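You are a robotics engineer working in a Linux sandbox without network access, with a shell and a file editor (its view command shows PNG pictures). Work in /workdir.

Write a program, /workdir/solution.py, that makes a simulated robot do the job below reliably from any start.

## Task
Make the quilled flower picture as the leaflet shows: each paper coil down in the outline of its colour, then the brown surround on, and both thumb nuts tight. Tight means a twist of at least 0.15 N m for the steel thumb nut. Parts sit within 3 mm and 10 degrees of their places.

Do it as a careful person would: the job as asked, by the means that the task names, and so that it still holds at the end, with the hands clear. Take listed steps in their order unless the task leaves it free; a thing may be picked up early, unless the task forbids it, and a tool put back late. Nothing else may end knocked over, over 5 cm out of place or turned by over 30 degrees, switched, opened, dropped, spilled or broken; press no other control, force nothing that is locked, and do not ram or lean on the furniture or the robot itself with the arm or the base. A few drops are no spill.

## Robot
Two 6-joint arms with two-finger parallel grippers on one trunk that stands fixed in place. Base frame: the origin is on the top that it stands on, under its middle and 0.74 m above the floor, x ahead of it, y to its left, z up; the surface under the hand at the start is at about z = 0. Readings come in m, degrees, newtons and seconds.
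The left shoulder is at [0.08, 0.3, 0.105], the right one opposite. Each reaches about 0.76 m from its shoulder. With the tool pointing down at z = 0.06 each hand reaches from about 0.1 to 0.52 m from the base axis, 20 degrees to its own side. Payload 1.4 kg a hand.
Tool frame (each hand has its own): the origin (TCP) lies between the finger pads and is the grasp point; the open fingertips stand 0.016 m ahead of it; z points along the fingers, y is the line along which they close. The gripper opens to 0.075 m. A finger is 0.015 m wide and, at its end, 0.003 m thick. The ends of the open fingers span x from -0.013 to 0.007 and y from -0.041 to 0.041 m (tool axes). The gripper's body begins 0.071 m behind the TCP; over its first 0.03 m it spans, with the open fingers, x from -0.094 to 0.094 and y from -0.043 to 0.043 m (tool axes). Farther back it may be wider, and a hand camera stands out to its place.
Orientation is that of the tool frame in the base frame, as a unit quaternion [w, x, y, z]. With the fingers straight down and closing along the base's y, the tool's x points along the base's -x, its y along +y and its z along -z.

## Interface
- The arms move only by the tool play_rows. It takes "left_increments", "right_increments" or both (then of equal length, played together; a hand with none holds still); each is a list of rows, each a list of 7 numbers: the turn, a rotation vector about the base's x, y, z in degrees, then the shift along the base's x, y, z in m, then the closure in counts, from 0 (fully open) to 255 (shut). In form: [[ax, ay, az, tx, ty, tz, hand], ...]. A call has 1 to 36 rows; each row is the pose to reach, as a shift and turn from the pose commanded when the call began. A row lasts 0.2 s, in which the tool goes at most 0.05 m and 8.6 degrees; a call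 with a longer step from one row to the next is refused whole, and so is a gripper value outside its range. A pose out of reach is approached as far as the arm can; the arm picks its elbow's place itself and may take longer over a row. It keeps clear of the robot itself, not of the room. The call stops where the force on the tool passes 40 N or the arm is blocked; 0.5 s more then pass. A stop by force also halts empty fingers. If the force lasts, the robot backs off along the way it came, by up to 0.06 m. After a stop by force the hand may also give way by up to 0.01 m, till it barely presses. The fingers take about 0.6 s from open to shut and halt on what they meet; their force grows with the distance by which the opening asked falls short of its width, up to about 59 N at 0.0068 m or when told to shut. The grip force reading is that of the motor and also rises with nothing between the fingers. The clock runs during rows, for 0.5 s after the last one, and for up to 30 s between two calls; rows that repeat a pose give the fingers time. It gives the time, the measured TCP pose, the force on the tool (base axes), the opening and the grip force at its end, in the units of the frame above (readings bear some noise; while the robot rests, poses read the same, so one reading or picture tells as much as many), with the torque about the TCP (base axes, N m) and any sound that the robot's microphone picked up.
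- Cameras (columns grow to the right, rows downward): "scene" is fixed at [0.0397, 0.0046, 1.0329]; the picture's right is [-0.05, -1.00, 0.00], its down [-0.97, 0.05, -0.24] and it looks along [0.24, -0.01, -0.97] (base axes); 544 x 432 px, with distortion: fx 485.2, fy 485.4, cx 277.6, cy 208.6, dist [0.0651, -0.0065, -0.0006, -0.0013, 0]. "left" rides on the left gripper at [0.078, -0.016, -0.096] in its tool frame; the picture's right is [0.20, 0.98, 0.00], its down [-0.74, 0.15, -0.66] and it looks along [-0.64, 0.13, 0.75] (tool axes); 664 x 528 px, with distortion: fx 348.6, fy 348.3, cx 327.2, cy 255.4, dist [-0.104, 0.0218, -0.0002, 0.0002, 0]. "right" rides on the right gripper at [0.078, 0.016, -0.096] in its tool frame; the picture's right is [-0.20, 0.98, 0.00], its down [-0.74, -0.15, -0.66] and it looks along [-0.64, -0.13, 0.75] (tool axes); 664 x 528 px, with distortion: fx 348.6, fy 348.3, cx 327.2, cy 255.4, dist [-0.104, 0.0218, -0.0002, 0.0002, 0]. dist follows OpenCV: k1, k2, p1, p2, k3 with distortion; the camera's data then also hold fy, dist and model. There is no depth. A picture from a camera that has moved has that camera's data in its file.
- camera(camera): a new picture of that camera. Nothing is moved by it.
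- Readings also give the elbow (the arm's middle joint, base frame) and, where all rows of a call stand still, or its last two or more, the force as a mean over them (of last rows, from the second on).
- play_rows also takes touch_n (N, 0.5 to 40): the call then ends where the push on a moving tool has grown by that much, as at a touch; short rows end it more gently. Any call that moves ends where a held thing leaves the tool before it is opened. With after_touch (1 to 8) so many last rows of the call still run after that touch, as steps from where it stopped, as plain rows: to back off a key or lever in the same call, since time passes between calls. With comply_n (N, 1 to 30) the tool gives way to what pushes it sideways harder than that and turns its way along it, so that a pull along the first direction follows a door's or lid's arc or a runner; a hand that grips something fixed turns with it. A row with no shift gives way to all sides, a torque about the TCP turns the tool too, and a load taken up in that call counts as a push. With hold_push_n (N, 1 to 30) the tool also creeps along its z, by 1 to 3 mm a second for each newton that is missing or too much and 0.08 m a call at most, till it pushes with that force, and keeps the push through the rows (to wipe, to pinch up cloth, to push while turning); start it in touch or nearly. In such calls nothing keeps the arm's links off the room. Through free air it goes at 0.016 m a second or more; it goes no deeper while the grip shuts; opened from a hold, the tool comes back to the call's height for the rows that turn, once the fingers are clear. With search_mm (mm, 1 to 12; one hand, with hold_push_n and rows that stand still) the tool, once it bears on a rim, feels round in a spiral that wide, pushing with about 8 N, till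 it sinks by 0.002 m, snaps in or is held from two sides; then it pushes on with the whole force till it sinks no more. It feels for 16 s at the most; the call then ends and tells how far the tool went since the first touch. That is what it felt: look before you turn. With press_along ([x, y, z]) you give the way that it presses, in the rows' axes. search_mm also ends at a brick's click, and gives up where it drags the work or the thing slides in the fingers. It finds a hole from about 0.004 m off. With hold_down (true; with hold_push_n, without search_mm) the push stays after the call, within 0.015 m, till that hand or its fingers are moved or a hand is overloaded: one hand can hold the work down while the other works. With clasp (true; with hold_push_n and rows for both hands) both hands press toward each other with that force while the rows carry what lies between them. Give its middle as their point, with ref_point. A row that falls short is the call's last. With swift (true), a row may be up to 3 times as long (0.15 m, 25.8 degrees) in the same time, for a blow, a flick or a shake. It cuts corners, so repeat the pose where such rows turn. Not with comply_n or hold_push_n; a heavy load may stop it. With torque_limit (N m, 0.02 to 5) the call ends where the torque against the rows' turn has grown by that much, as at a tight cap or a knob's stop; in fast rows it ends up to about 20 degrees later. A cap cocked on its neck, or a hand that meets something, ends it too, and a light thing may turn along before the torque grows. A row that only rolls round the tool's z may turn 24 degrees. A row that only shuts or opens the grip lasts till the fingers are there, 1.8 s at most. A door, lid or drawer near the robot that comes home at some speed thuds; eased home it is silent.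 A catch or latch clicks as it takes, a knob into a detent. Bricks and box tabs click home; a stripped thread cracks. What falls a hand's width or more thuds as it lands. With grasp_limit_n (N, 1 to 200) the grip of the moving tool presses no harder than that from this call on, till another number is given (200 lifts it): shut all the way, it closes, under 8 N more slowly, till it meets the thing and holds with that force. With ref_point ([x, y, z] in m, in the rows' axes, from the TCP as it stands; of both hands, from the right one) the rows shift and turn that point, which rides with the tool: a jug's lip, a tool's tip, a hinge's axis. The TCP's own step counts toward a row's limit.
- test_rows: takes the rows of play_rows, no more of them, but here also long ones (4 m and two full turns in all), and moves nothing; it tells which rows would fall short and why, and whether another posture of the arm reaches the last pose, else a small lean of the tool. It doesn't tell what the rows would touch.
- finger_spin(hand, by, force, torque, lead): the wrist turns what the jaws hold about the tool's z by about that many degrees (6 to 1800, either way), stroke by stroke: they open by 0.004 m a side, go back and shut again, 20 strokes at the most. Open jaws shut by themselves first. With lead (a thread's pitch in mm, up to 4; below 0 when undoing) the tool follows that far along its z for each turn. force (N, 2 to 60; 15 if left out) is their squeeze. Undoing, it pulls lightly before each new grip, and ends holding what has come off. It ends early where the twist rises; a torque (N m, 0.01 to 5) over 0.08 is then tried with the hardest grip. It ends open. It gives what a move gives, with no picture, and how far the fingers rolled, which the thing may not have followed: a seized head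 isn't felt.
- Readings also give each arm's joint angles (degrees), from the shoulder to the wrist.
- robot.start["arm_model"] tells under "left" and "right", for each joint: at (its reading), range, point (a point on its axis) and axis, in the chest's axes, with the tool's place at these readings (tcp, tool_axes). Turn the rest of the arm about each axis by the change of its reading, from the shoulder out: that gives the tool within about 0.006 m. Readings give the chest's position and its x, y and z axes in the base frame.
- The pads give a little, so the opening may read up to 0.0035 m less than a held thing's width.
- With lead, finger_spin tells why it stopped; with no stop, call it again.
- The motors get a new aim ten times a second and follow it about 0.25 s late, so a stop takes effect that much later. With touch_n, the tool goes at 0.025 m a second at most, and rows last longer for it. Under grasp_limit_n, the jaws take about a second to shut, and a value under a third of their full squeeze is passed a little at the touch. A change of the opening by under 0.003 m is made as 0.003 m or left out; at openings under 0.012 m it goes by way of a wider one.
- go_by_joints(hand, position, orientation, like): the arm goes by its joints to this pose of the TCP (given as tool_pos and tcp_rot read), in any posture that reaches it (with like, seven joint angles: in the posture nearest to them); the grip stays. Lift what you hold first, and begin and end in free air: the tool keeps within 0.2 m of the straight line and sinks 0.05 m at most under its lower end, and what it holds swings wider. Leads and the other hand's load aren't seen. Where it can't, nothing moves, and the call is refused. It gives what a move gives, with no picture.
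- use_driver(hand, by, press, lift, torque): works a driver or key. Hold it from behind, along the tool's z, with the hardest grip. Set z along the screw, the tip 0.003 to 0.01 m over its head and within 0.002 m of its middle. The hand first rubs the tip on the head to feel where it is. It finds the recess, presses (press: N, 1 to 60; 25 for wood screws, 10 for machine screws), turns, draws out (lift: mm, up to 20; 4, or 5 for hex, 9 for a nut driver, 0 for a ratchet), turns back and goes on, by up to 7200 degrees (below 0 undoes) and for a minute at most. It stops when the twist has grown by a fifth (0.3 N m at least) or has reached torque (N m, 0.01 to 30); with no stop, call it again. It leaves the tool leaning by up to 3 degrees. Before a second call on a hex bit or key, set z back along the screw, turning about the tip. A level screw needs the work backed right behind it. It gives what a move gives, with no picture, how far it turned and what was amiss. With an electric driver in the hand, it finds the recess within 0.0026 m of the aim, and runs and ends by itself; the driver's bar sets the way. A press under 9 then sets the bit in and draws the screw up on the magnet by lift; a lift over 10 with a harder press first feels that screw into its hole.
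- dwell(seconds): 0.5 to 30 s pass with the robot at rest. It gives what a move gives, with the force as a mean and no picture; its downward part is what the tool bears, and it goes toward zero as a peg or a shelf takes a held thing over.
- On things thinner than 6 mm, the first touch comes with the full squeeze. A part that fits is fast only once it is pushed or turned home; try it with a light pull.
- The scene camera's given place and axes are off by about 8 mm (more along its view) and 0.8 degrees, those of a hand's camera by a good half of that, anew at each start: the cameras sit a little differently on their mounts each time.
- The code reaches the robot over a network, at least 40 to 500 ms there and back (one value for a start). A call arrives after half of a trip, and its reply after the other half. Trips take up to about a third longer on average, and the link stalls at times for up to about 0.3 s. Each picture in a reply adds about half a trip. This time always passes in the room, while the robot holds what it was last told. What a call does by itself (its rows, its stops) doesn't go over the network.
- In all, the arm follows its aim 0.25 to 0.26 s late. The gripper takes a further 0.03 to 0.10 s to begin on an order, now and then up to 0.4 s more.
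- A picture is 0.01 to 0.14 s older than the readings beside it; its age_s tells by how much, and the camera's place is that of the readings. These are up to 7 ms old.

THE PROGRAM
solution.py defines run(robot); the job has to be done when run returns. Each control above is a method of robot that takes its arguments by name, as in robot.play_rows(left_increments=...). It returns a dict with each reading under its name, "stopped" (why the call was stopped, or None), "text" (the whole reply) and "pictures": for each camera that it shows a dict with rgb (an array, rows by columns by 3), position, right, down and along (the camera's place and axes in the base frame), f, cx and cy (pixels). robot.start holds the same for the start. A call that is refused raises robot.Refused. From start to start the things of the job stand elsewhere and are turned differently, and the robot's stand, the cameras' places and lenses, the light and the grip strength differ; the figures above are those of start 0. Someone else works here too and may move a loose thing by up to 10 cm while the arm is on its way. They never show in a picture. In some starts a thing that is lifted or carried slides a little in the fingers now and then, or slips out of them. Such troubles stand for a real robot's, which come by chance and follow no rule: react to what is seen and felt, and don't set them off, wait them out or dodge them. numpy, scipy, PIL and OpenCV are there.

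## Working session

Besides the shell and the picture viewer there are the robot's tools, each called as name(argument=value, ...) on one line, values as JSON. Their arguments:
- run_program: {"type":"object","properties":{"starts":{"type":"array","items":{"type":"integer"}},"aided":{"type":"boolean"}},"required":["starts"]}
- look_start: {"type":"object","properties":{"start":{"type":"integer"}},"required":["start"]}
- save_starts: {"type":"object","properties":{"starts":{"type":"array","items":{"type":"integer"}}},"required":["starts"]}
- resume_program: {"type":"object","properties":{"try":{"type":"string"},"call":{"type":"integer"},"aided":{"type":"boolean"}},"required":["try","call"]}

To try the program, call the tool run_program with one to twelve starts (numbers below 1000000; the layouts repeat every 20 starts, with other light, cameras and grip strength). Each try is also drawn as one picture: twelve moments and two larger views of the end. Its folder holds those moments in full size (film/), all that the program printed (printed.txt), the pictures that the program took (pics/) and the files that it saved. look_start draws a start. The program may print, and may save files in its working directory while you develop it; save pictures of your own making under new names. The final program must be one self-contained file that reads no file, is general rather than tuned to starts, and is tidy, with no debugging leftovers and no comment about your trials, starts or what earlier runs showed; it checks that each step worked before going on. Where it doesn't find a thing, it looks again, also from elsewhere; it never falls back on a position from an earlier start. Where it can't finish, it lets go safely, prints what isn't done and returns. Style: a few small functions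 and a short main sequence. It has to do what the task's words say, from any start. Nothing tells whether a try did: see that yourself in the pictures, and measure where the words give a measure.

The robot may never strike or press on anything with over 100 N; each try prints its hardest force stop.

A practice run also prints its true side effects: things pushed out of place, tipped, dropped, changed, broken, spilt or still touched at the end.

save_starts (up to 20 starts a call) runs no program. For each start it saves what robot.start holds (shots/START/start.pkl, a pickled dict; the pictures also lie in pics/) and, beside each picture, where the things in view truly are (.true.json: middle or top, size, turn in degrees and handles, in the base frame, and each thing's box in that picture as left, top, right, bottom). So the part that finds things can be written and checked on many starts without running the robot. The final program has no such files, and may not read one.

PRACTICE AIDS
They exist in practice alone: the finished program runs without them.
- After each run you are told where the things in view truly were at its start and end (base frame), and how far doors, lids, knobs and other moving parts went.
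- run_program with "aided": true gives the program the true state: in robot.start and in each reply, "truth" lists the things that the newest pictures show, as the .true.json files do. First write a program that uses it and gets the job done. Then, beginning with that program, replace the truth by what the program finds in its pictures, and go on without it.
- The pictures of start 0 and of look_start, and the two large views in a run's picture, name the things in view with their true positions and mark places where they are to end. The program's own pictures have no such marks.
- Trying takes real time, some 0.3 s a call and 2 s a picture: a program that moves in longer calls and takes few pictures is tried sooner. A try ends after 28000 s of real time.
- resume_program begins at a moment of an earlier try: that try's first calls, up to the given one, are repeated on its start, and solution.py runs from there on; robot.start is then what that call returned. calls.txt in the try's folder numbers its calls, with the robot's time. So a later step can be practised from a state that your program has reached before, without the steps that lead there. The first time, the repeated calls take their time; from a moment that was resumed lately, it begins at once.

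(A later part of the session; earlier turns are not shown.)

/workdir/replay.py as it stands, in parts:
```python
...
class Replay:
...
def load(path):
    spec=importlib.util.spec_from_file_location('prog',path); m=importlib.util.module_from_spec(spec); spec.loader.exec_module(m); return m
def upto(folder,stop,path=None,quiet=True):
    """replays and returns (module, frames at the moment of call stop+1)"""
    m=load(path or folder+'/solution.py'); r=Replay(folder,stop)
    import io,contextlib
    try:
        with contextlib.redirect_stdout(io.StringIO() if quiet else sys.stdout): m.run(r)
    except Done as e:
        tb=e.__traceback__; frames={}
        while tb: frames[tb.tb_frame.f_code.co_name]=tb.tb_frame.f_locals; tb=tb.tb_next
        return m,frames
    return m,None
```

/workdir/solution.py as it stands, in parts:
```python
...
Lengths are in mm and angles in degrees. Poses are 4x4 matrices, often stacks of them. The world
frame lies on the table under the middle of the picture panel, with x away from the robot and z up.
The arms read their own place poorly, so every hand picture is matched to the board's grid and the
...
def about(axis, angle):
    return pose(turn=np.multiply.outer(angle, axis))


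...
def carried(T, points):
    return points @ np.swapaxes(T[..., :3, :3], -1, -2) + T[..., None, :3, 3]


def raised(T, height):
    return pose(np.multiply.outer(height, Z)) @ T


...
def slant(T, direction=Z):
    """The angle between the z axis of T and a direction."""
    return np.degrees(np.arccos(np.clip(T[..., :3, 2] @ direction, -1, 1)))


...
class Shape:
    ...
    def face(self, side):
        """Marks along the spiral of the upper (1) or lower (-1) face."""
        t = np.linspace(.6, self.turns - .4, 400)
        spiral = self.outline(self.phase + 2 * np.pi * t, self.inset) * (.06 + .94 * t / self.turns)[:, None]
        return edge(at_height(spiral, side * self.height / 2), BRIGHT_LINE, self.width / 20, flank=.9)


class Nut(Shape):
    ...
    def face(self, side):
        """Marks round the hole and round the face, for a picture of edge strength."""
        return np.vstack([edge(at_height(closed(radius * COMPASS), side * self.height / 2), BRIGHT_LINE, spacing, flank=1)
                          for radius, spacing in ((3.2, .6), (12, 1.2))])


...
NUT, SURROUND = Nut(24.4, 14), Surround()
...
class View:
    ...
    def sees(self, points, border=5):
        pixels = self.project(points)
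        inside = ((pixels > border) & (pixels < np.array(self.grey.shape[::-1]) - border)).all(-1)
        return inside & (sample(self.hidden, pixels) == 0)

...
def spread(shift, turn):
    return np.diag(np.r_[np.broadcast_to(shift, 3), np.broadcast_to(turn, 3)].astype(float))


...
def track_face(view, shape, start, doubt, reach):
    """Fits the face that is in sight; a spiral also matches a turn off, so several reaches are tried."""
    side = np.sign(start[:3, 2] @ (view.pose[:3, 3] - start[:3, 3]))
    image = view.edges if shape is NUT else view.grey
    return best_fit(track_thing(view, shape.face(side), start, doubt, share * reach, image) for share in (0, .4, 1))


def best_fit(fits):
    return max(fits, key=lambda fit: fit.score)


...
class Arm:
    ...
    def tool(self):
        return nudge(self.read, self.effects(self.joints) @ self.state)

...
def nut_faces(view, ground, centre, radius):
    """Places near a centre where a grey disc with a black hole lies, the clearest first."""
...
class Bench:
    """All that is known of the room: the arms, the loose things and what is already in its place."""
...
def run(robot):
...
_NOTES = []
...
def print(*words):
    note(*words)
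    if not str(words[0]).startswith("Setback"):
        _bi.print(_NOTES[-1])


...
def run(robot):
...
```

View /workdir/v/b.png

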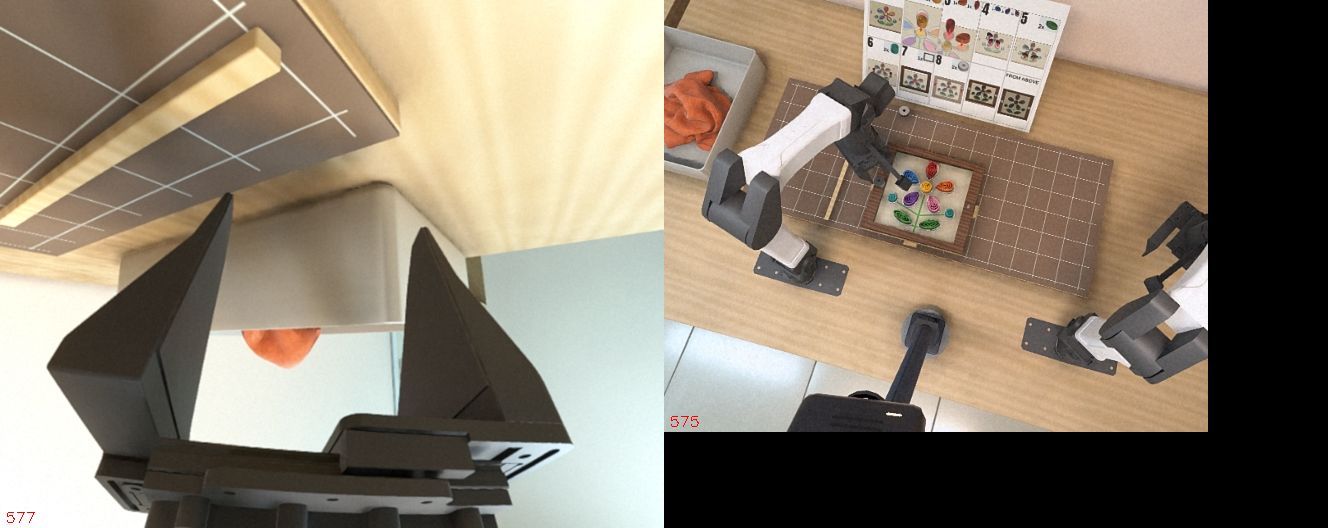

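View /workdir/v/a.png

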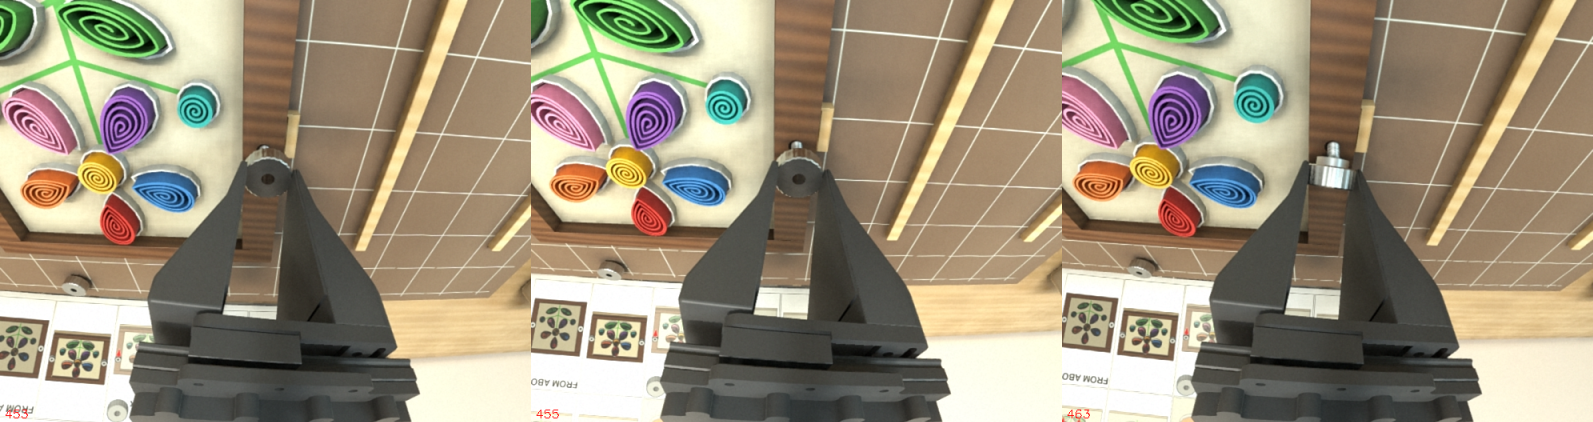

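```bash
cd /workdir; cat > t76.py <<'E'
# slides in the hand: truth against belief at each in-hand look
from replay import *
import io,contextlib,os
np.set_printoptions(suppress=True,linewidth=200,precision=1)
def collect(folder):
    m=load(folder+'/solution.py'); r=Replay(folder); out=[]; oi=m.in_hand; op=m.pick; st={}
    pan=[x for x in r.entries[0][2]['truth'] if x['name']=='picture panel']
    if not pan: pan=[x for e in r.entries[:12] if isinstance(e[2],dict) for x in e[2].get('truth',[]) if x['name']=='picture panel']
    pan=pan[0]
    def truth(T):
        best=None
        for t in r.entries[r.i][2].get('truth',[]):
            if 'coil' in t['name'] or 'nut' in t['name']:
                c=(np.array(t['centre'])-pan['centre'])*1000; c[2]=t['centre'][2]*1000
                c=m.about(m.Z,-(pan['yaw']+90))[:3,:3]@c
                if best is None or np.linalg.norm(c-T[:3,3])<np.linalg.norm(best[0]-T[:3,3]): best=c,t['tilt']
        return best
    def pk(bench,arm,*a):
        op(bench,arm,*a); st['n']=0; st['last']=np.zeros(3)
    def ih(bench,arm):
        thing=arm.load; was=thing.held.copy(); n=len(m._NOTES); res=oi(bench,arm)
        if thing.shape is m.SURROUND: return res
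        if st['n']==0: st['first']=was
        st['n']+=1
        t=truth(arm.tool@was)
        if t is None: return res
        true=(np.linalg.inv(arm.tool)@np.r_[t[0],1])[:3]-st['first'][:3,3]
        if np.linalg.norm(true-st['last'])>2.8:
            print(os.path.basename(folder),r.i,thing.colour,'look',st['n'],'true',true,'tilt',t[1],'fit',(thing.held-st['first'])[:3,3],'|',m._NOTES[n][m._NOTES[n].index('hand')+5:][:70],file=sys.stderr)
        st['last']=true
        return res
    m.in_hand=ih; m.pick=pk; m.tighten_=m.tighten
    try:
        with contextlib.redirect_stdout(io.StringIO()): m.run(r)
    except Done: pass
for f in sys.argv[1:]: collect(f)
E
(python t76.py runs/019_start{2,7,9,10,11} 2> v/s1.txt & python t76.py runs/019_start{14,15,16,17,18,19} 2> v/s2.txt; wait); cat v/s1.txt v/s2.txt | cut -c1-170
```

```text
019_start11 61 orange look 1 true [ 3.8 -1.4  0.2] tilt 1 fit [ 3.7 -0.8  0. ] | 0.99 [ 3.7 -0.8 10.3] pitched 1.0 [-0.4 -0.3  1.7 -1.5] 22.9
019_start15 453 steel look 1 true [-0.2 -0.2  9.3] tilt 0 fit [ 7.5 -0.5  0. ] | 0.09 [6.6 0.4 9.3] pitched 0.44 [ 0.9 -0.9 -0.4  6.5] 23.1
019_start15 463 steel look 6 true [ 2.8 -0.3  3.4] tilt 47 fit [ 7.4 -1.5  0. ] | -0.0 [5.2 1.1 5. ] pitched 0.28 [-6.1  1.5 -2.4 11.1] 23.5
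019_start19 184 blue look 1 true [-0.7  2.5  1.7] tilt 1 fit [-0.1  0.   0. ] | 0.98 [-0.1  0.  -0.1] pitched 0.98 [ 0.1 -0.1  1.   0.6] 23.1
```

```bash
cd /workdir; cat > t77.py <<'E'
# side tests on replays: slid hypothesis; nut fit scores
from replay import *
import io,contextlib,os
np.set_printoptions(suppress=True,linewidth=200,precision=1)
def collect(folder):
    m=load(folder+'/solution.py'); r=Replay(folder); oi=m.in_hand; ol=m.Bench.look; st={}; on=m.fit_nut
    name=os.path.basename(folder)
    def look(b,a): st['v']=ol(b,a); return st['v']
    def ih(bench,arm):
        thing=arm.load; was=thing.held.copy(); res=oi(bench,arm)
        if thing.shape is m.SURROUND: return res
        v=st['v']; twist=20 if thing.shape.round else 4
        fit=m.track_face(v,thing.shape,thing.held,m.spread((1.5,.7,0),(0,0,twist)),2)
        slid=m.best_fit(m.track_face(v,thing.shape,T,m.spread((1,.7,3),(0,0,twist)),5) for T in m.raised(was,[5,10]))
        print('H',name,r.i,thing.colour,round(fit.score,2),round(slid.score,2),*(slid.pose-was)[:3,3].round(1),file=sys.stderr)
        return res
    def fn(view,ground,was):
        T=on(view,ground,was)
        if T is not None:
            mk=m.NUT.face(1); f=m.track_face(view,m.NUT,T,m.spread(.3,.3),0)
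            print('N',name,r.i,round(f.score,2),round(m.slant(T)),*T[:3,3].round(),'seen',view.sees(m.carried(T,mk[:,0])).mean().round(2),len(m.nut_faces(view,ground,was[:3,3]+7*m.Z,25)),file=sys.stderr)
        return T
    m.in_hand=ih; m.Bench.look=look; m.fit_nut=fn
    try:
        with contextlib.redirect_stdout(io.StringIO()): m.run(r)
    except Done: pass
for f in sys.argv[1:]: collect(f)
E
(python t77.py runs/019_start{2,10,11} 2> v/s1.txt & python t77.py runs/019_start{14,15,16,19} 2> v/s2.txt; wait); cat v/s1.txt v/s2.txt | grep ^N; cat v/s1.txt v/s2.txt | awk '$1=="H" && $6>$5+.01 && $9>2'; cat v/s1.txt v/s2.txt | grep -c ^H
```

```text
N 019_start2 454 0.99 0 66.0 -169.0 23.0 seen 1.0 1
N 019_start2 577 0.81 33 -83.0 407.0 3.0 seen 1.0 0
N 019_start2 581 0.75 0 195.0 105.0 23.0 seen 1.0 1
N 019_start10 321 0.92 0 142.0 152.0 23.0 seen 1.0 1
N 019_start10 444 0.96 0 186.0 -121.0 23.0 seen 1.0 1
N 019_start11 411 0.86 0 145.0 11.0 23.0 seen 1.0 1
N 019_start11 432 0.86 0 142.0 10.0 23.0 seen 1.0 1
N 019_start11 546 0.86 0 171.0 157.0 23.0 seen 1.0 1
N 019_start14 384 0.87 0 179.0 38.0 22.0 seen 1.0 1
N 019_start14 498 0.97 0 159.0 -123.0 22.0 seen 1.0 1
N 019_start15 445 0.93 0 145.0 153.0 23.0 seen 1.0 1
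N 019_start15 510 0.95 0 -73.0 -159.0 22.0 seen 1.0 1
N 019_start15 624 0.9 0 177.0 -88.0 23.0 seen 1.0 1
N 019_start16 372 0.97 0 130.0 143.0 23.0 seen 1.0 1
N 019_start16 491 0.74 0 205.0 -99.0 23.0 seen 1.0 1
N 019_start19 459 0.97 0 150.0 -113.0 23.0 seen 1.0 1
N 019_start19 586 0.92 0 195.0 -222.0 23.0 seen 1.0 1
H 019_start15 290 teal 0.92 0.94 -2.9 -0.8 2.6
H 019_start15 292 teal 0.92 0.96 -2.2 -0.5 3.0
H 019_start15 453 steel 0.73 0.86 -0.5 0.4 10.4
H 019_start15 455 steel 0.72 0.77 -2.0 -0.4 2.7
H 019_start15 459 steel 0.71 0.75 -2.5 0.9 3.4
H 019_start15 461 steel 0.73 0.76 -2.6 0.9 3.7
H 019_start15 463 steel 0.12 0.19 2.6 2.6 4.3
H 019_start15 467 steel 0.14 0.2 0.7 0.4 8.9
H 019_start15 469 steel 0.24 0.33 -0.1 2.2 9.9
H 019_start15 471 steel 0.13 0.4 -0.4 2.4 10.5
H 019_start15 473 steel 0.18 0.31 -0.9 2.5 11.1
H 019_start15 477 steel 0.22 0.35 -0.7 2.8 10.5
H 019_start15 479 steel 0.19 0.39 -0.8 3.0 10.6
H 019_start15 481 steel 0.19 0.36 -0.5 2.9 10.1
H 019_start15 485 steel 0.22 0.24 1.0 2.3 7.7
H 019_start15 487 steel 0.17 0.36 -0.4 2.9 10.4
H 019_start15 489 steel 0.16 0.37 -0.5 2.4 10.9
H 019_start15 491 steel 0.19 0.42 -0.5 2.0 10.2
H 019_start15 495 steel 0.13 0.18 1.0 2.7 6.7
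H 019_start15 497 steel 0.12 0.35 0.1 2.1 9.2
H 019_start15 499 steel 0.23 0.35 -0.2 2.1 10.0
H 019_start15 501 steel 0.18 0.35 0.5 1.8 9.1
H 019_start19 262 green 0.93 0.97 1.3 -0.1 2.4
H 019_start19 266 green 0.93 0.97 -1.7 0.4 2.1
H 019_start19 268 green 0.93 0.98 -1.7 0.3 2.2
370
```

```bash
cd /workdir && wc -l src/*.py && cat build.sh && cat src/a_geometry.py src/b_vision.py
```

```text
  264 src/a_geometry.py
  211 src/b_vision.py
  288 src/c_arm.py
  188 src/d_things.py
  287 src/e_bench.py
  154 src/f_plan.py
  372 src/g_acts.py
 1764 total
cat src/?_*.py > quill.py
cat quill.py dev.py > solution.py
"""Makes the quilled flower picture: ten coils, the surround, two thumb nuts.

Lengths are in mm and angles in degrees. Poses are 4x4 matrices, often stacks of them. The world
frame lies on the table under the middle of the picture panel, with x away from the robot and z up.
The arms read their own place poorly, so every hand picture is matched to the board's grid and the
flower's outlines, and a Kalman filter learns from that where each hand truly is.
"""
from collections import Counter, namedtuple
from functools import cached_property

import cv2
import numpy as np
from numpy.linalg import inv, norm
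from scipy.spatial.transform import Rotation

X, Y, Z = AXES = np.eye(3)
COMPASS = np.column_stack([f(np.arange(20) * np.pi / 10) for f in (np.cos, np.sin)])


# ---------------------------------------------------------------- poses

def pose(place=(0, 0, 0), turn=(0, 0, 0)):
    """Poses from places and rotation vectors."""
    place, turn = np.broadcast_arrays(np.asarray(place, float), np.asarray(turn, float))
    T = np.zeros(place.shape[:-1] + (4, 4))
    T[..., :3, :3] = Rotation.from_rotvec(np.radians(turn.reshape(-1, 3))).as_matrix().reshape(place.shape + (3,))
    T[..., :3, 3] = place
    T[..., 3, 3] = 1
    return T


def about(axis, angle):
    return pose(turn=np.multiply.outer(angle, axis))


def frame(place, x, y, z):
    T = pose(place)
    T[:3, :3] = Rotation.from_matrix(np.column_stack([x, y, z])).as_matrix()
    return T


def nudge(T, twist):
    """T shifted by twist[:3] and turned about its own origin by twist[3:], both in world axes."""
    twist = np.asarray(twist, float)
    moved = pose(turn=twist[..., 3:]) @ T
    moved[..., :3, 3] = T[..., :3, 3] + twist[..., :3]
    return moved


def gap(T, U):
    """The twist that takes T to U."""
    R = U[..., :3, :3] @ np.swapaxes(T[..., :3, :3], -1, -2)
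    turn = Rotation.from_matrix(R.reshape(-1, 3, 3)).as_rotvec(degrees=True)
    return np.concatenate([U[..., :3, 3] - T[..., :3, 3], turn.reshape(R.shape[:-1])], -1)


def carried(T, points):
    return points @ np.swapaxes(T[..., :3, :3], -1, -2) + T[..., None, :3, 3]


def raised(T, height):
    return pose(np.multiply.outer(height, Z)) @ T


def near(T, U, shift, turn):
    twist = gap(T, U)
    return (norm(twist[..., :3], axis=-1) < shift) & (norm(twist[..., 3:], axis=-1) < turn)


def apart(T, U):
    """The level distance between two poses."""
    return norm((T - U)[:2, 3])


def unit(v):
    return v / (norm(v, axis=-1, keepdims=True) + 1e-12)


def slant(T, direction=Z):
    """The angle between the z axis of T and a direction."""
    return np.degrees(np.arccos(np.clip(T[..., :3, 2] @ direction, -1, 1)))


def yaw_of(T):
    return np.degrees(np.arctan2(T[1, 0], T[0, 0]))


def lattice(*axes):
    return np.stack(np.meshgrid(*axes, indexing="ij"), -1).reshape(-1, len(axes)).astype(float)


def rectangle(x0, x1, y0, y1):
    return np.array([(x0, y0), (x1, y0), (x1, y1), (x0, y1)], float)


def at_height(points, z):
    return np.column_stack([points, np.full(len(points), float(z))])


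def closed(polygon):
    return np.vstack([polygon, polygon[:1]])


# ---------------------------------------------------------------- the things of the job

STEP, BRIGHT_LINE, DARK_LINE = (-1, 0, 1), (-.5, 1, -.5), (.5, -1, .5)
HARDEST = 200


def edge(curve, kind, spacing, side=None, flank=0.1):
    """Marks along a curve: a point, one a little ahead, one to the (brighter) side, and the kind."""
    curve = np.asarray(curve, float)
    run = np.r_[0, np.cumsum(norm(np.diff(curve, axis=0), axis=1))]
    count = max(1, round(run[-1] / spacing))
    stops = (np.arange(count) + .5) * run[-1] / count
    here, ahead = (np.column_stack([np.interp(stops + d, run, c) for c in curve.T]) for d in (0, .2))
    across = unit(np.cross(Z, ahead - here)) if side is None else np.asarray(side)
    return np.stack([here, ahead, here + flank * across, np.tile(kind, (count, 1))], 1)


def dark_disc(centre, radius, z, spacing=.5):
    return edge(closed(at_height(centre + radius * COMPASS[::-1], z)), STEP, spacing)


class Shape:
    """A prism along z whose outline may be pointed at its -x and +x ends; a coil unless said otherwise."""
    handle = np.zeros(3)    # the point that comes between the jaws
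    force = 8               # the grip, in N
    floor = 9.5             # how far over its underside the fingertips stay
    depth = 7               # how far it sinks into its place
    slack = 3.2             # how far it may stay off its aim without having caught on something
    clear = .55             # the score with which its face counts as seen

    def __init__(self, length, width, height, points=(.5, .5), turns=0, phase=0, inset=.47):
        self.length, self.width, self.height, self.points = length, width, height, points
        self.turns, self.phase, self.inset = turns, phase, inset
        self.round = length == width
        self.belly = length / 2 * (points[0] - points[1]) / sum(points)
        self.twists = np.arange(0, 360, 30 if self.round else 180 if points[0] == points[1] else 360)
        ring = self.outline(np.arange(24) * np.pi / 12)
        self.corners = np.vstack([at_height(ring, -height / 2), at_height(ring, height / 2)])
        self.parts = [self.corners]
        self.feet = self.corners[:24]

    def outline(self, t, inset=0.0):
        a, b = self.points
        bulge = ((1 + np.cos(t)) * (a + b) / (2 * a)) ** a * ((1 - np.cos(t)) * (a + b) / (2 * b)) ** b
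        return np.column_stack([(self.length / 2 - inset) * np.cos(t),
                                (self.width / 2 - inset) * np.sign(np.sin(t)) * bulge])

    def rim(self, offset):
        """The 14-sided wall that stands round a coil on the panel."""
        corners = self.outline(np.arange(14) * np.pi / 7)
        normals = unit(np.roll(corners, -1, 0) - corners)[:, ::-1] * (1, -1)
        mitres = unit(normals + np.roll(normals, 1, 0))
        return corners + offset * mitres / (mitres * normals).sum(1, keepdims=True)

    def face(self, side):
        """Marks along the spiral of the upper (1) or lower (-1) face."""
        t = np.linspace(.6, self.turns - .4, 400)
        spiral = self.outline(self.phase + 2 * np.pi * t, self.inset) * (.06 + .94 * t / self.turns)[:, None]
        return edge(at_height(spiral, side * self.height / 2), BRIGHT_LINE, self.width / 20, flank=.9)


class Nut(Shape):
    force, floor, depth, clear = HARDEST, 4, 6, .62

    def __init__(self, diameter, height):
        super().__init__(diameter, diameter, height)
        self.feet = at_height(3 * COMPASS, -height / 2)

    def face(self, side):
        """Marks round the hole and round the face, for a picture of edge strength."""
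        return np.vstack([edge(at_height(closed(radius * COMPASS), side * self.height / 2), BRIGHT_LINE, spacing, flank=1)
                          for radius, spacing in ((3.2, .6), (12, 1.2))])


BOARD_TOP, BATTEN_TOP, PANEL_TOP, RIM_TOP, SURROUND_TOP, STUD_TOP = 16, 24, 28, 35, 40, 52
BOARD, PANEL = rectangle(-120, 210, -400, 400), rectangle(-105, 105, -115, 115)
WINDOW = rectangle(-89, 89, -91, 91)
STUDS = np.array([(0, 103.), (0, -103.)])


class Surround:
    """The brown frame; it is held by a side bar, across the first of its two holes."""
    feet = at_height(STUDS, -6)
    handle, force, width, round, slack, clear = at_height(STUDS, 0)[0], HARDEST, 24, False, 5.5, .5
    parts = [np.vstack([at_height(rectangle(*bar), z) for z in (-6, 6)]) for bar in
             ((-105, -89, -115, 115), (89, 105, -115, 115), (-105, 105, -115, -91), (-105, 105, 91, 115))]
    corners = at_height(np.vstack([lattice((-97, 97), np.arange(-108, 109, 6)),
                                   lattice(np.r_[-94:-9:6, 10:95:6], (-103, 103))]), -6)


CENTRE = Shape(24, 24, 17, turns=4)
PETAL = Shape(40, 24, 17, (.835, .477), turns=4, phase=np.pi, inset=.85)
LEAF = Shape(46, 18, 17, (.58, .58), turns=3, inset=.4)
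BUD = Shape(18, 18, 17, turns=3)
NUT, SURROUND = Nut(24.4, 14), Surround()
SHAPES = dict(yellow=CENTRE, orange=PETAL, red=PETAL, blue=PETAL, purple=PETAL, pink=PETAL,
              green=LEAF, teal=BUD, steel=NUT, brown=SURROUND)


class Place:
    """Where a part belongs on the panel."""

    def __init__(self, colour, x, y, yaw=0.0, out=0.0, foot=PANEL_TOP):
        self.colour, self.shape = colour, SHAPES[colour]
        self.pose = pose((x, y, foot + self.shape.height / 2), yaw * Z) @ pose(out * X)


FLOWER = [Place("yellow", 20, 0, 90),
          Place("orange", 20, 0, -72, 41.5), Place("red", 20, 0, 0, 41.5), Place("blue", 20, 0, 72, 41.5),
          Place("purple", 20, 0, 144, 41.5), Place("pink", 20, 0, -144, 41.5),
          Place("green", -61.5, -31.06, -70), Place("green", -61.5, 31.06, 70),
          Place("teal", -24.3, -66.1, 90), Place("teal", -24.3, 66.1, 90)]
NUTS = [Place("steel", *stud, foot=STUD_TOP - NUT.depth) for stud in STUDS]
HOME, RACK = pose((0, 0, (PANEL_TOP + SURROUND_TOP) / 2)), pose((0, 265, BATTEN_TOP + 6))
STEMS = [((5, 0), (-85.5, 0)), ((-45, 0), (-28, 55)), ((-45, 0), (-28, -55))]


def rim_of(place, offset, z):
    return at_height(carried(place.pose, at_height(place.shape.rim(offset), 0))[:, :2], z)


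GRID = [((x, -385), (x, 385)) for x in range(-105, 196, 50)] + [((-105, y), (195, y)) for y in range(-375, 376, 50)]
GRID_MARKS = np.vstack([edge(at_height(np.array(line) - .4, BOARD_TOP), BRIGHT_LINE, 6.25, flank=.8) for line in GRID])
PANEL_MARKS = np.vstack([edge(closed(at_height(PANEL, PANEL_TOP)), STEP, 5)]
                        + [edge(at_height(np.array(line), PANEL_TOP), DARK_LINE, 4, flank=2) for line in STEMS]
                        + [edge(closed(rim_of(place, 3, RIM_TOP)), STEP, 3.5) for place in FLOWER])


# ---------------------------------------------------------------- the hand

TIP = 15.7
FINGER = ((0, 2.9), (6, 3.8), (12, 4.8), (20, 6.3), (30, 9), (40, 18), (55, 31), (72, 35))


def finger(side, opening):
    """Points on a finger in the tool frame; FINGER gives its thickness by the height over its tip."""
    return np.array([(x, side * (opening / 2 + y), TIP - h) for h, thick in FINGER for y in (0, thick)
                     for x in np.linspace(-6 - .77 * min(h, 60), 6.1 - .6 * max(y - 9, 0), 3 + h // 12)])


def finger_marks(opening):
    """The finger edges that the hand's camera sees against the background."""
    marks, h = [], np.linspace(1, 30, 8)
    for s in (1, -1):
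        y = s * opening / 2
        outer = np.column_stack([6.1 + 0 * h, y + s * (2.84 + .139 * h + .0015 * h * h), TIP - h])
        marks += [edge(outer, STEP, 2, s * Y), edge([(-6.8, y, TIP - 1), (-29.1, y, TIP - 30)], STEP, 2.5, -s * Y),
                  edge([(4.5, y, TIP), (-4.5, y, TIP)], STEP, 1.8, -s * Y),
                  edge([(6.1, y + s * .8, TIP), (6.1, y + s * 2, TIP)], STEP, .4, Z)]
    return np.vstack(marks)


PALM = lattice(np.linspace(-94, 14, 5), np.linspace(-62, 62, 6), (-50, -95))
WRIST = lattice((-80, -44, -8), (-36, 0, 36), (-140, -200))
LENS = lattice((45, 76, 106), (-30, 0, 30), (-88, -126))


def hand(opening):
    return np.vstack([finger(1, opening), finger(-1, opening), PALM, WRIST, LENS])


# ---------------------------------------------------------------- pictures

HUES = dict(red=(340, 369, .6), pink=(8, 45, .16), purple=(41, 100, .35), blue=(110, 162, .3), teal=(162, 205, .35),
            green=(205, 260, .35), yellow=(260, 303, .68), orange=(300, 340, .66))
BOARD_CHROMA, SURROUND_REDNESS = np.array([.2, -.16]), .27


def sample(image, pixels):
    if not pixels.size:
        return np.zeros(pixels.shape[:-1] + image.shape[2:])
    flat = np.ascontiguousarray(pixels, np.float32).reshape(-1, pixels.shape[-2], 2)
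    found = cv2.remap(image, flat, None, cv2.INTER_LINEAR, borderMode=cv2.BORDER_REPLICATE)
    return found.reshape(pixels.shape[:-1] + image.shape[2:])


def disc(diameter):
    return cv2.getStructuringElement(cv2.MORPH_ELLIPSE, (int(diameter) | 1,) * 2)


class View:
    """A picture, its camera's pose, and a mask of what the hand hides in it."""

    def __init__(self, picture, tint=(0, 0)):
        self.rgb = np.asarray(picture["rgb"], np.float32)
        self.log = np.log(self.rgb + 20)
        self.grey = np.log(self.rgb.mean(2) + 10)
        self.pose = frame(1000 * np.array(picture["position"]), picture["right"], picture["down"], picture["along"])
        self.focal = np.array([picture["f"], picture.get("fy", picture["f"])])
        self.middle = np.array([picture["cx"], picture["cy"]])
        self.distortion = np.array(picture.get("dist", np.zeros(5)), float)
        self.hidden = np.zeros(self.grey.shape, np.uint8)
        soft = np.log(cv2.GaussianBlur(self.rgb, (0, 0), .7) + 8)
        self.tint = np.asarray(tint, np.float32)
        self.chroma = soft[..., ::2] - soft[..., 1:2] - self.tint

    @cached_property
    def redness(self):
        excess = self.rgb[..., 0] + 8 - np.exp(SURROUND_REDNESS + self.tint[0]) * (self.rgb[..., 1] + 8)
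        return cv2.GaussianBlur(excess, (0, 0), 1) / 50

    @cached_property
    def edges(self):
        slopes = np.concatenate([cv2.Sobel(self.log, -1, 1, 0), cv2.Sobel(self.log, -1, 0, 1)], -1)
        return np.log(norm(slopes, axis=-1) + .25)

    @cached_property
    def vividness(self):
        """The strength of each pixel's colour, allowing for glare."""
        return (norm(self.chroma, axis=-1) * np.interp(self.grey, (4.5, 5.2), (1, 1.25))).astype(np.float32)

    def project(self, points, camera=None):
        local = carried(inv(self.pose if camera is None else camera), points)
        flat = np.clip(local[..., :2] / np.maximum(local[..., 2:], 1), -4, 4)
        k1, k2, p1, p2, k3 = self.distortion
        r2 = np.minimum((flat * flat).sum(-1, keepdims=True), 2.5)
        bent = flat * (1 + r2 * (k1 + r2 * (k2 + r2 * k3)) + 2 * (flat * (p2, p1)).sum(-1, keepdims=True))
        return (bent + r2 * (p2, p1)) * self.focal + self.middle

    def rays(self, pixels):
        flat = cv2.undistortPoints(((np.asarray(pixels, float) - self.middle) / self.focal).reshape(-1, 1, 2),
                                   np.eye(3), self.distortion)
        return at_height(flat[:, 0], 1) @ self.pose[:3, :3].T

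    def on_level(self, pixels, z):
        rays = self.rays(pixels)
        return self.pose[:3, 3] + rays * ((z - self.pose[2, 3]) / np.minimum(rays[:, 2], -1e-3))[:, None]

    def scale(self, point):
        """Pixels per mm at a point."""
        return self.focal[0] / max((point - self.pose[:3, 3]) @ self.pose[:3, 2], 40)

    def sees(self, points, border=5):
        pixels = self.project(points)
        inside = ((pixels > border) & (pixels < np.array(self.grey.shape[::-1]) - border)).all(-1)
        return inside & (sample(self.hidden, pixels) == 0)

    def cover(self, mask, points, margin):
        """Paints the convex hull of the points into a mask."""
        hull = cv2.convexHull(np.round(self.project(points)).astype(np.int32))
        cv2.fillConvexPoly(mask, hull, 1)
        cv2.polylines(mask, [hull], True, 1, max(1, int(2 * margin)))

    def coloured(self, colour, enough=1.0):
        """A mask of a colour; HUES gives its range of hue and its least strength."""
        low, high, least = np.minimum(HUES[colour], (np.inf, np.inf, enough))
        hue = cv2.phase(*cv2.split(self.chroma), angleInDegrees=True)
        strong = self.vividness > least + np.interp(self.grey, (3.4, 4.5), (.3, 0))
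        return (((hue - low) % 360 < high - low) & strong & (self.hidden == 0)).astype(np.uint8)


def blobs(mask, thinnest):
    """The pixels of each patch of a mask, without specks and lines."""
    mask = cv2.morphologyEx(mask, cv2.MORPH_CLOSE, disc(thinnest))
    count, labels = cv2.connectedComponents(cv2.morphologyEx(mask, cv2.MORPH_OPEN, disc(thinnest)))
    return [np.argwhere(labels == i)[:, ::-1] for i in range(1, count)]


# ---------------------------------------------------------------- fitting models to pictures

def spread(shift, turn):
    return np.diag(np.r_[np.broadcast_to(shift, 3), np.broadcast_to(turn, 3)].astype(float))


def settle(misses, start, doubt, guess=None, rounds=6, soft=2.0):
    """Robust Gauss-Newton on poses near their starts; doubt is a root of the prior covariance.

    Gives the poses, their steps from the start in units of doubt, those steps' covariance and the cost."""
    step = np.zeros(start.shape[:-2] + (6,)) if guess is None else guess
    probes = np.vstack([np.zeros(6), .01 * np.eye(6)])
    for _ in range(rounds):
        miss = misses(nudge(start[..., None, :, :], (step[..., None, :] + probes) @ np.swapaxes(doubt, -1, -2)))
        slope = (miss[..., 1:, :] - miss[..., :1, :]) / .01
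        weighted = slope / (1 + (miss[..., :1, :] / soft) ** 2)
        covariance = inv(weighted @ np.swapaxes(slope, -1, -2) + np.eye(6))
        step = step - (covariance @ (weighted @ miss[..., 0, :, None] + step[..., None]))[..., 0]
    best = nudge(start, (doubt @ step[..., None])[..., 0])
    cost = soft ** 2 * np.log1p((misses(best) / soft) ** 2).sum(-1) + (step ** 2).sum(-1)
    return best, step, covariance, cost


def profiles(image, pixels, kinds, reach):
    """How well each mark matches the picture at a row of offsets across it."""
    normal = unit(pixels[1] - pixels[0])[:, ::-1] * (-1, 1)
    flank = ((pixels[2] - pixels[0]) * normal).sum(1)
    normal *= np.where(flank < 0, -1, 1)[:, None]
    offsets = np.arange(-2 * round(reach), 2 * round(reach) + 1) / 2
    across = offsets + np.multiply.outer([-1, 0, 1], np.abs(flank) + 1)[..., None]
    values = sample(image, pixels[0][:, None] + across[..., None] * normal[:, None])
    match = (values * kinds.T[..., None]).sum(0)
    return normal, offsets, match, match - np.abs(kinds[:, 1:2] * (values[0] - values[2])) / 2


def best_shift(normal, offsets, strength):
    """The picture shift under which most marks find their like."""
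    ticks = np.arange(-offsets[-1], offsets[-1] + .1, max(1, offsets[-1] / 14))
    shifts = lattice(ticks, ticks)
    shifts = shifts[norm(shifts, axis=1) <= offsets[-1]]
    table = cv2.GaussianBlur(np.clip(strength, 0, .4), (0, 1), 1 + offsets[-1] / 6)
    columns = np.round(2 * (shifts @ normal.T + offsets[-1])).astype(int)
    return shifts[table[np.arange(len(normal)), columns].sum(1).argmax()]


Fit = namedtuple("Fit", "pose covariance found score")


def track(image, project, marks, start, doubt, reach, window=3):
    """Fits a pose so that project(pose, points) lays the marks onto the picture's edges and lines."""
    best, step, rows = start, None, np.arange(len(marks))
    for stage, span in enumerate((reach + window, window, 3, 2)):
        pixels = np.stack([project(best, marks[:, i]) for i in range(3)])
        normal, offsets, match, strength = profiles(image, pixels, marks[:, 3], span)
        expected = normal @ best_shift(normal, offsets, strength) if stage == 0 else np.zeros(len(marks))
        near = np.abs(offsets - expected[:, None]) <= min(window, span)
        peak = np.clip(np.where(near, match, -9).argmax(1), 1, len(offsets) - 2)
        before, top, after = (match[rows, peak + i] for i in (-1, 0, 1))
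        offset = offsets[peak] + np.clip((after - before) / (4 * (2 * top - before - after) + 1e-6), -.5, .5)
        found = (strength[rows, peak] > .07) & (top >= np.maximum(before, after))
        weight = found / (.3 * np.sqrt(max(1, found.sum() / 80)) * (2.5, 1.5, 1, 1)[stage])
        aim = pixels[0] + offset[:, None] * normal
        best, step, covariance, _ = settle(lambda T: ((project(T, marks[:, 0]) - aim) * normal).sum(-1) * weight,
                                           start, doubt, step, 3, weight.max() * (2.5, 1, .6, .5)[stage] + 1e-6)
    pixels = np.stack([project(best, marks[:, i]) for i in range(3)])
    found &= np.abs(((pixels[0] - aim) * normal).sum(-1)) < .8
    match = profiles(image, pixels, marks[:, 3], 0)[2]
    return Fit(best, doubt @ covariance @ doubt.T, found, np.tanh(match / .25).mean())


def track_thing(view, marks, start, doubt, reach, image=None, window=2):
    """Fits the pose of a thing by those of its marks that are in sight."""
    seen = view.sees(carried(start, marks[:, 0]))
    if seen.sum() < 25:
        return Fit(start, doubt @ doubt.T, np.zeros(1, bool), 0.0)
    return track(view.grey if image is None else image, lambda T, points: view.project(carried(T, points)),
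                 marks[seen], start, doubt, reach * view.scale(start[:3, 3]), window)


def track_face(view, shape, start, doubt, reach):
    """Fits the face that is in sight; a spiral also matches a turn off, so several reaches are tried."""
    side = np.sign(start[:3, 2] @ (view.pose[:3, 3] - start[:3, 3]))
    image = view.edges if shape is NUT else view.grey
    return best_fit(track_thing(view, shape.face(side), start, doubt, share * reach, image) for share in (0, .4, 1))


def best_fit(fits):
    return max(fits, key=lambda fit: fit.score)


def find_flower(view):
    """The camera's pose in the world from the flower's coloured patches, or None."""
    patches = []
    for colour in HUES:
        for blob in blobs(view.coloured(colour, .45), 4 * view.scale(np.zeros(3)) + 1):
            spot = view.on_level(blob.mean(0), RIM_TOP)[0]
            if 60 < len(blob) / view.scale(spot) ** 2 < 1100:
                patches += [(spot[:2] - place.pose[:2, 3], place.pose[:3, 3] - 5 * Z, blob.mean(0))
                            for place in FLOWER if place.colour == colour]
    if not patches:
        return None
    origins, places, pixels = map(np.array, zip(*patches))
    agree = max(norm(origins[:, None] - origins, axis=2) < 20, key=sum)
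    if agree.sum() < 6:
        return None
    start = pose(-np.r_[np.median(origins[agree], 0), 0]) @ view.pose
    noise = view.scale(np.r_[origins[agree][0], PANEL_TOP])

    def misses(T):
        return (view.project(places[agree], T) - pixels[agree]).reshape(T.shape[:-2] + (-1,)) / noise

    return settle(misses, start, spread(25, 4))[0]
```

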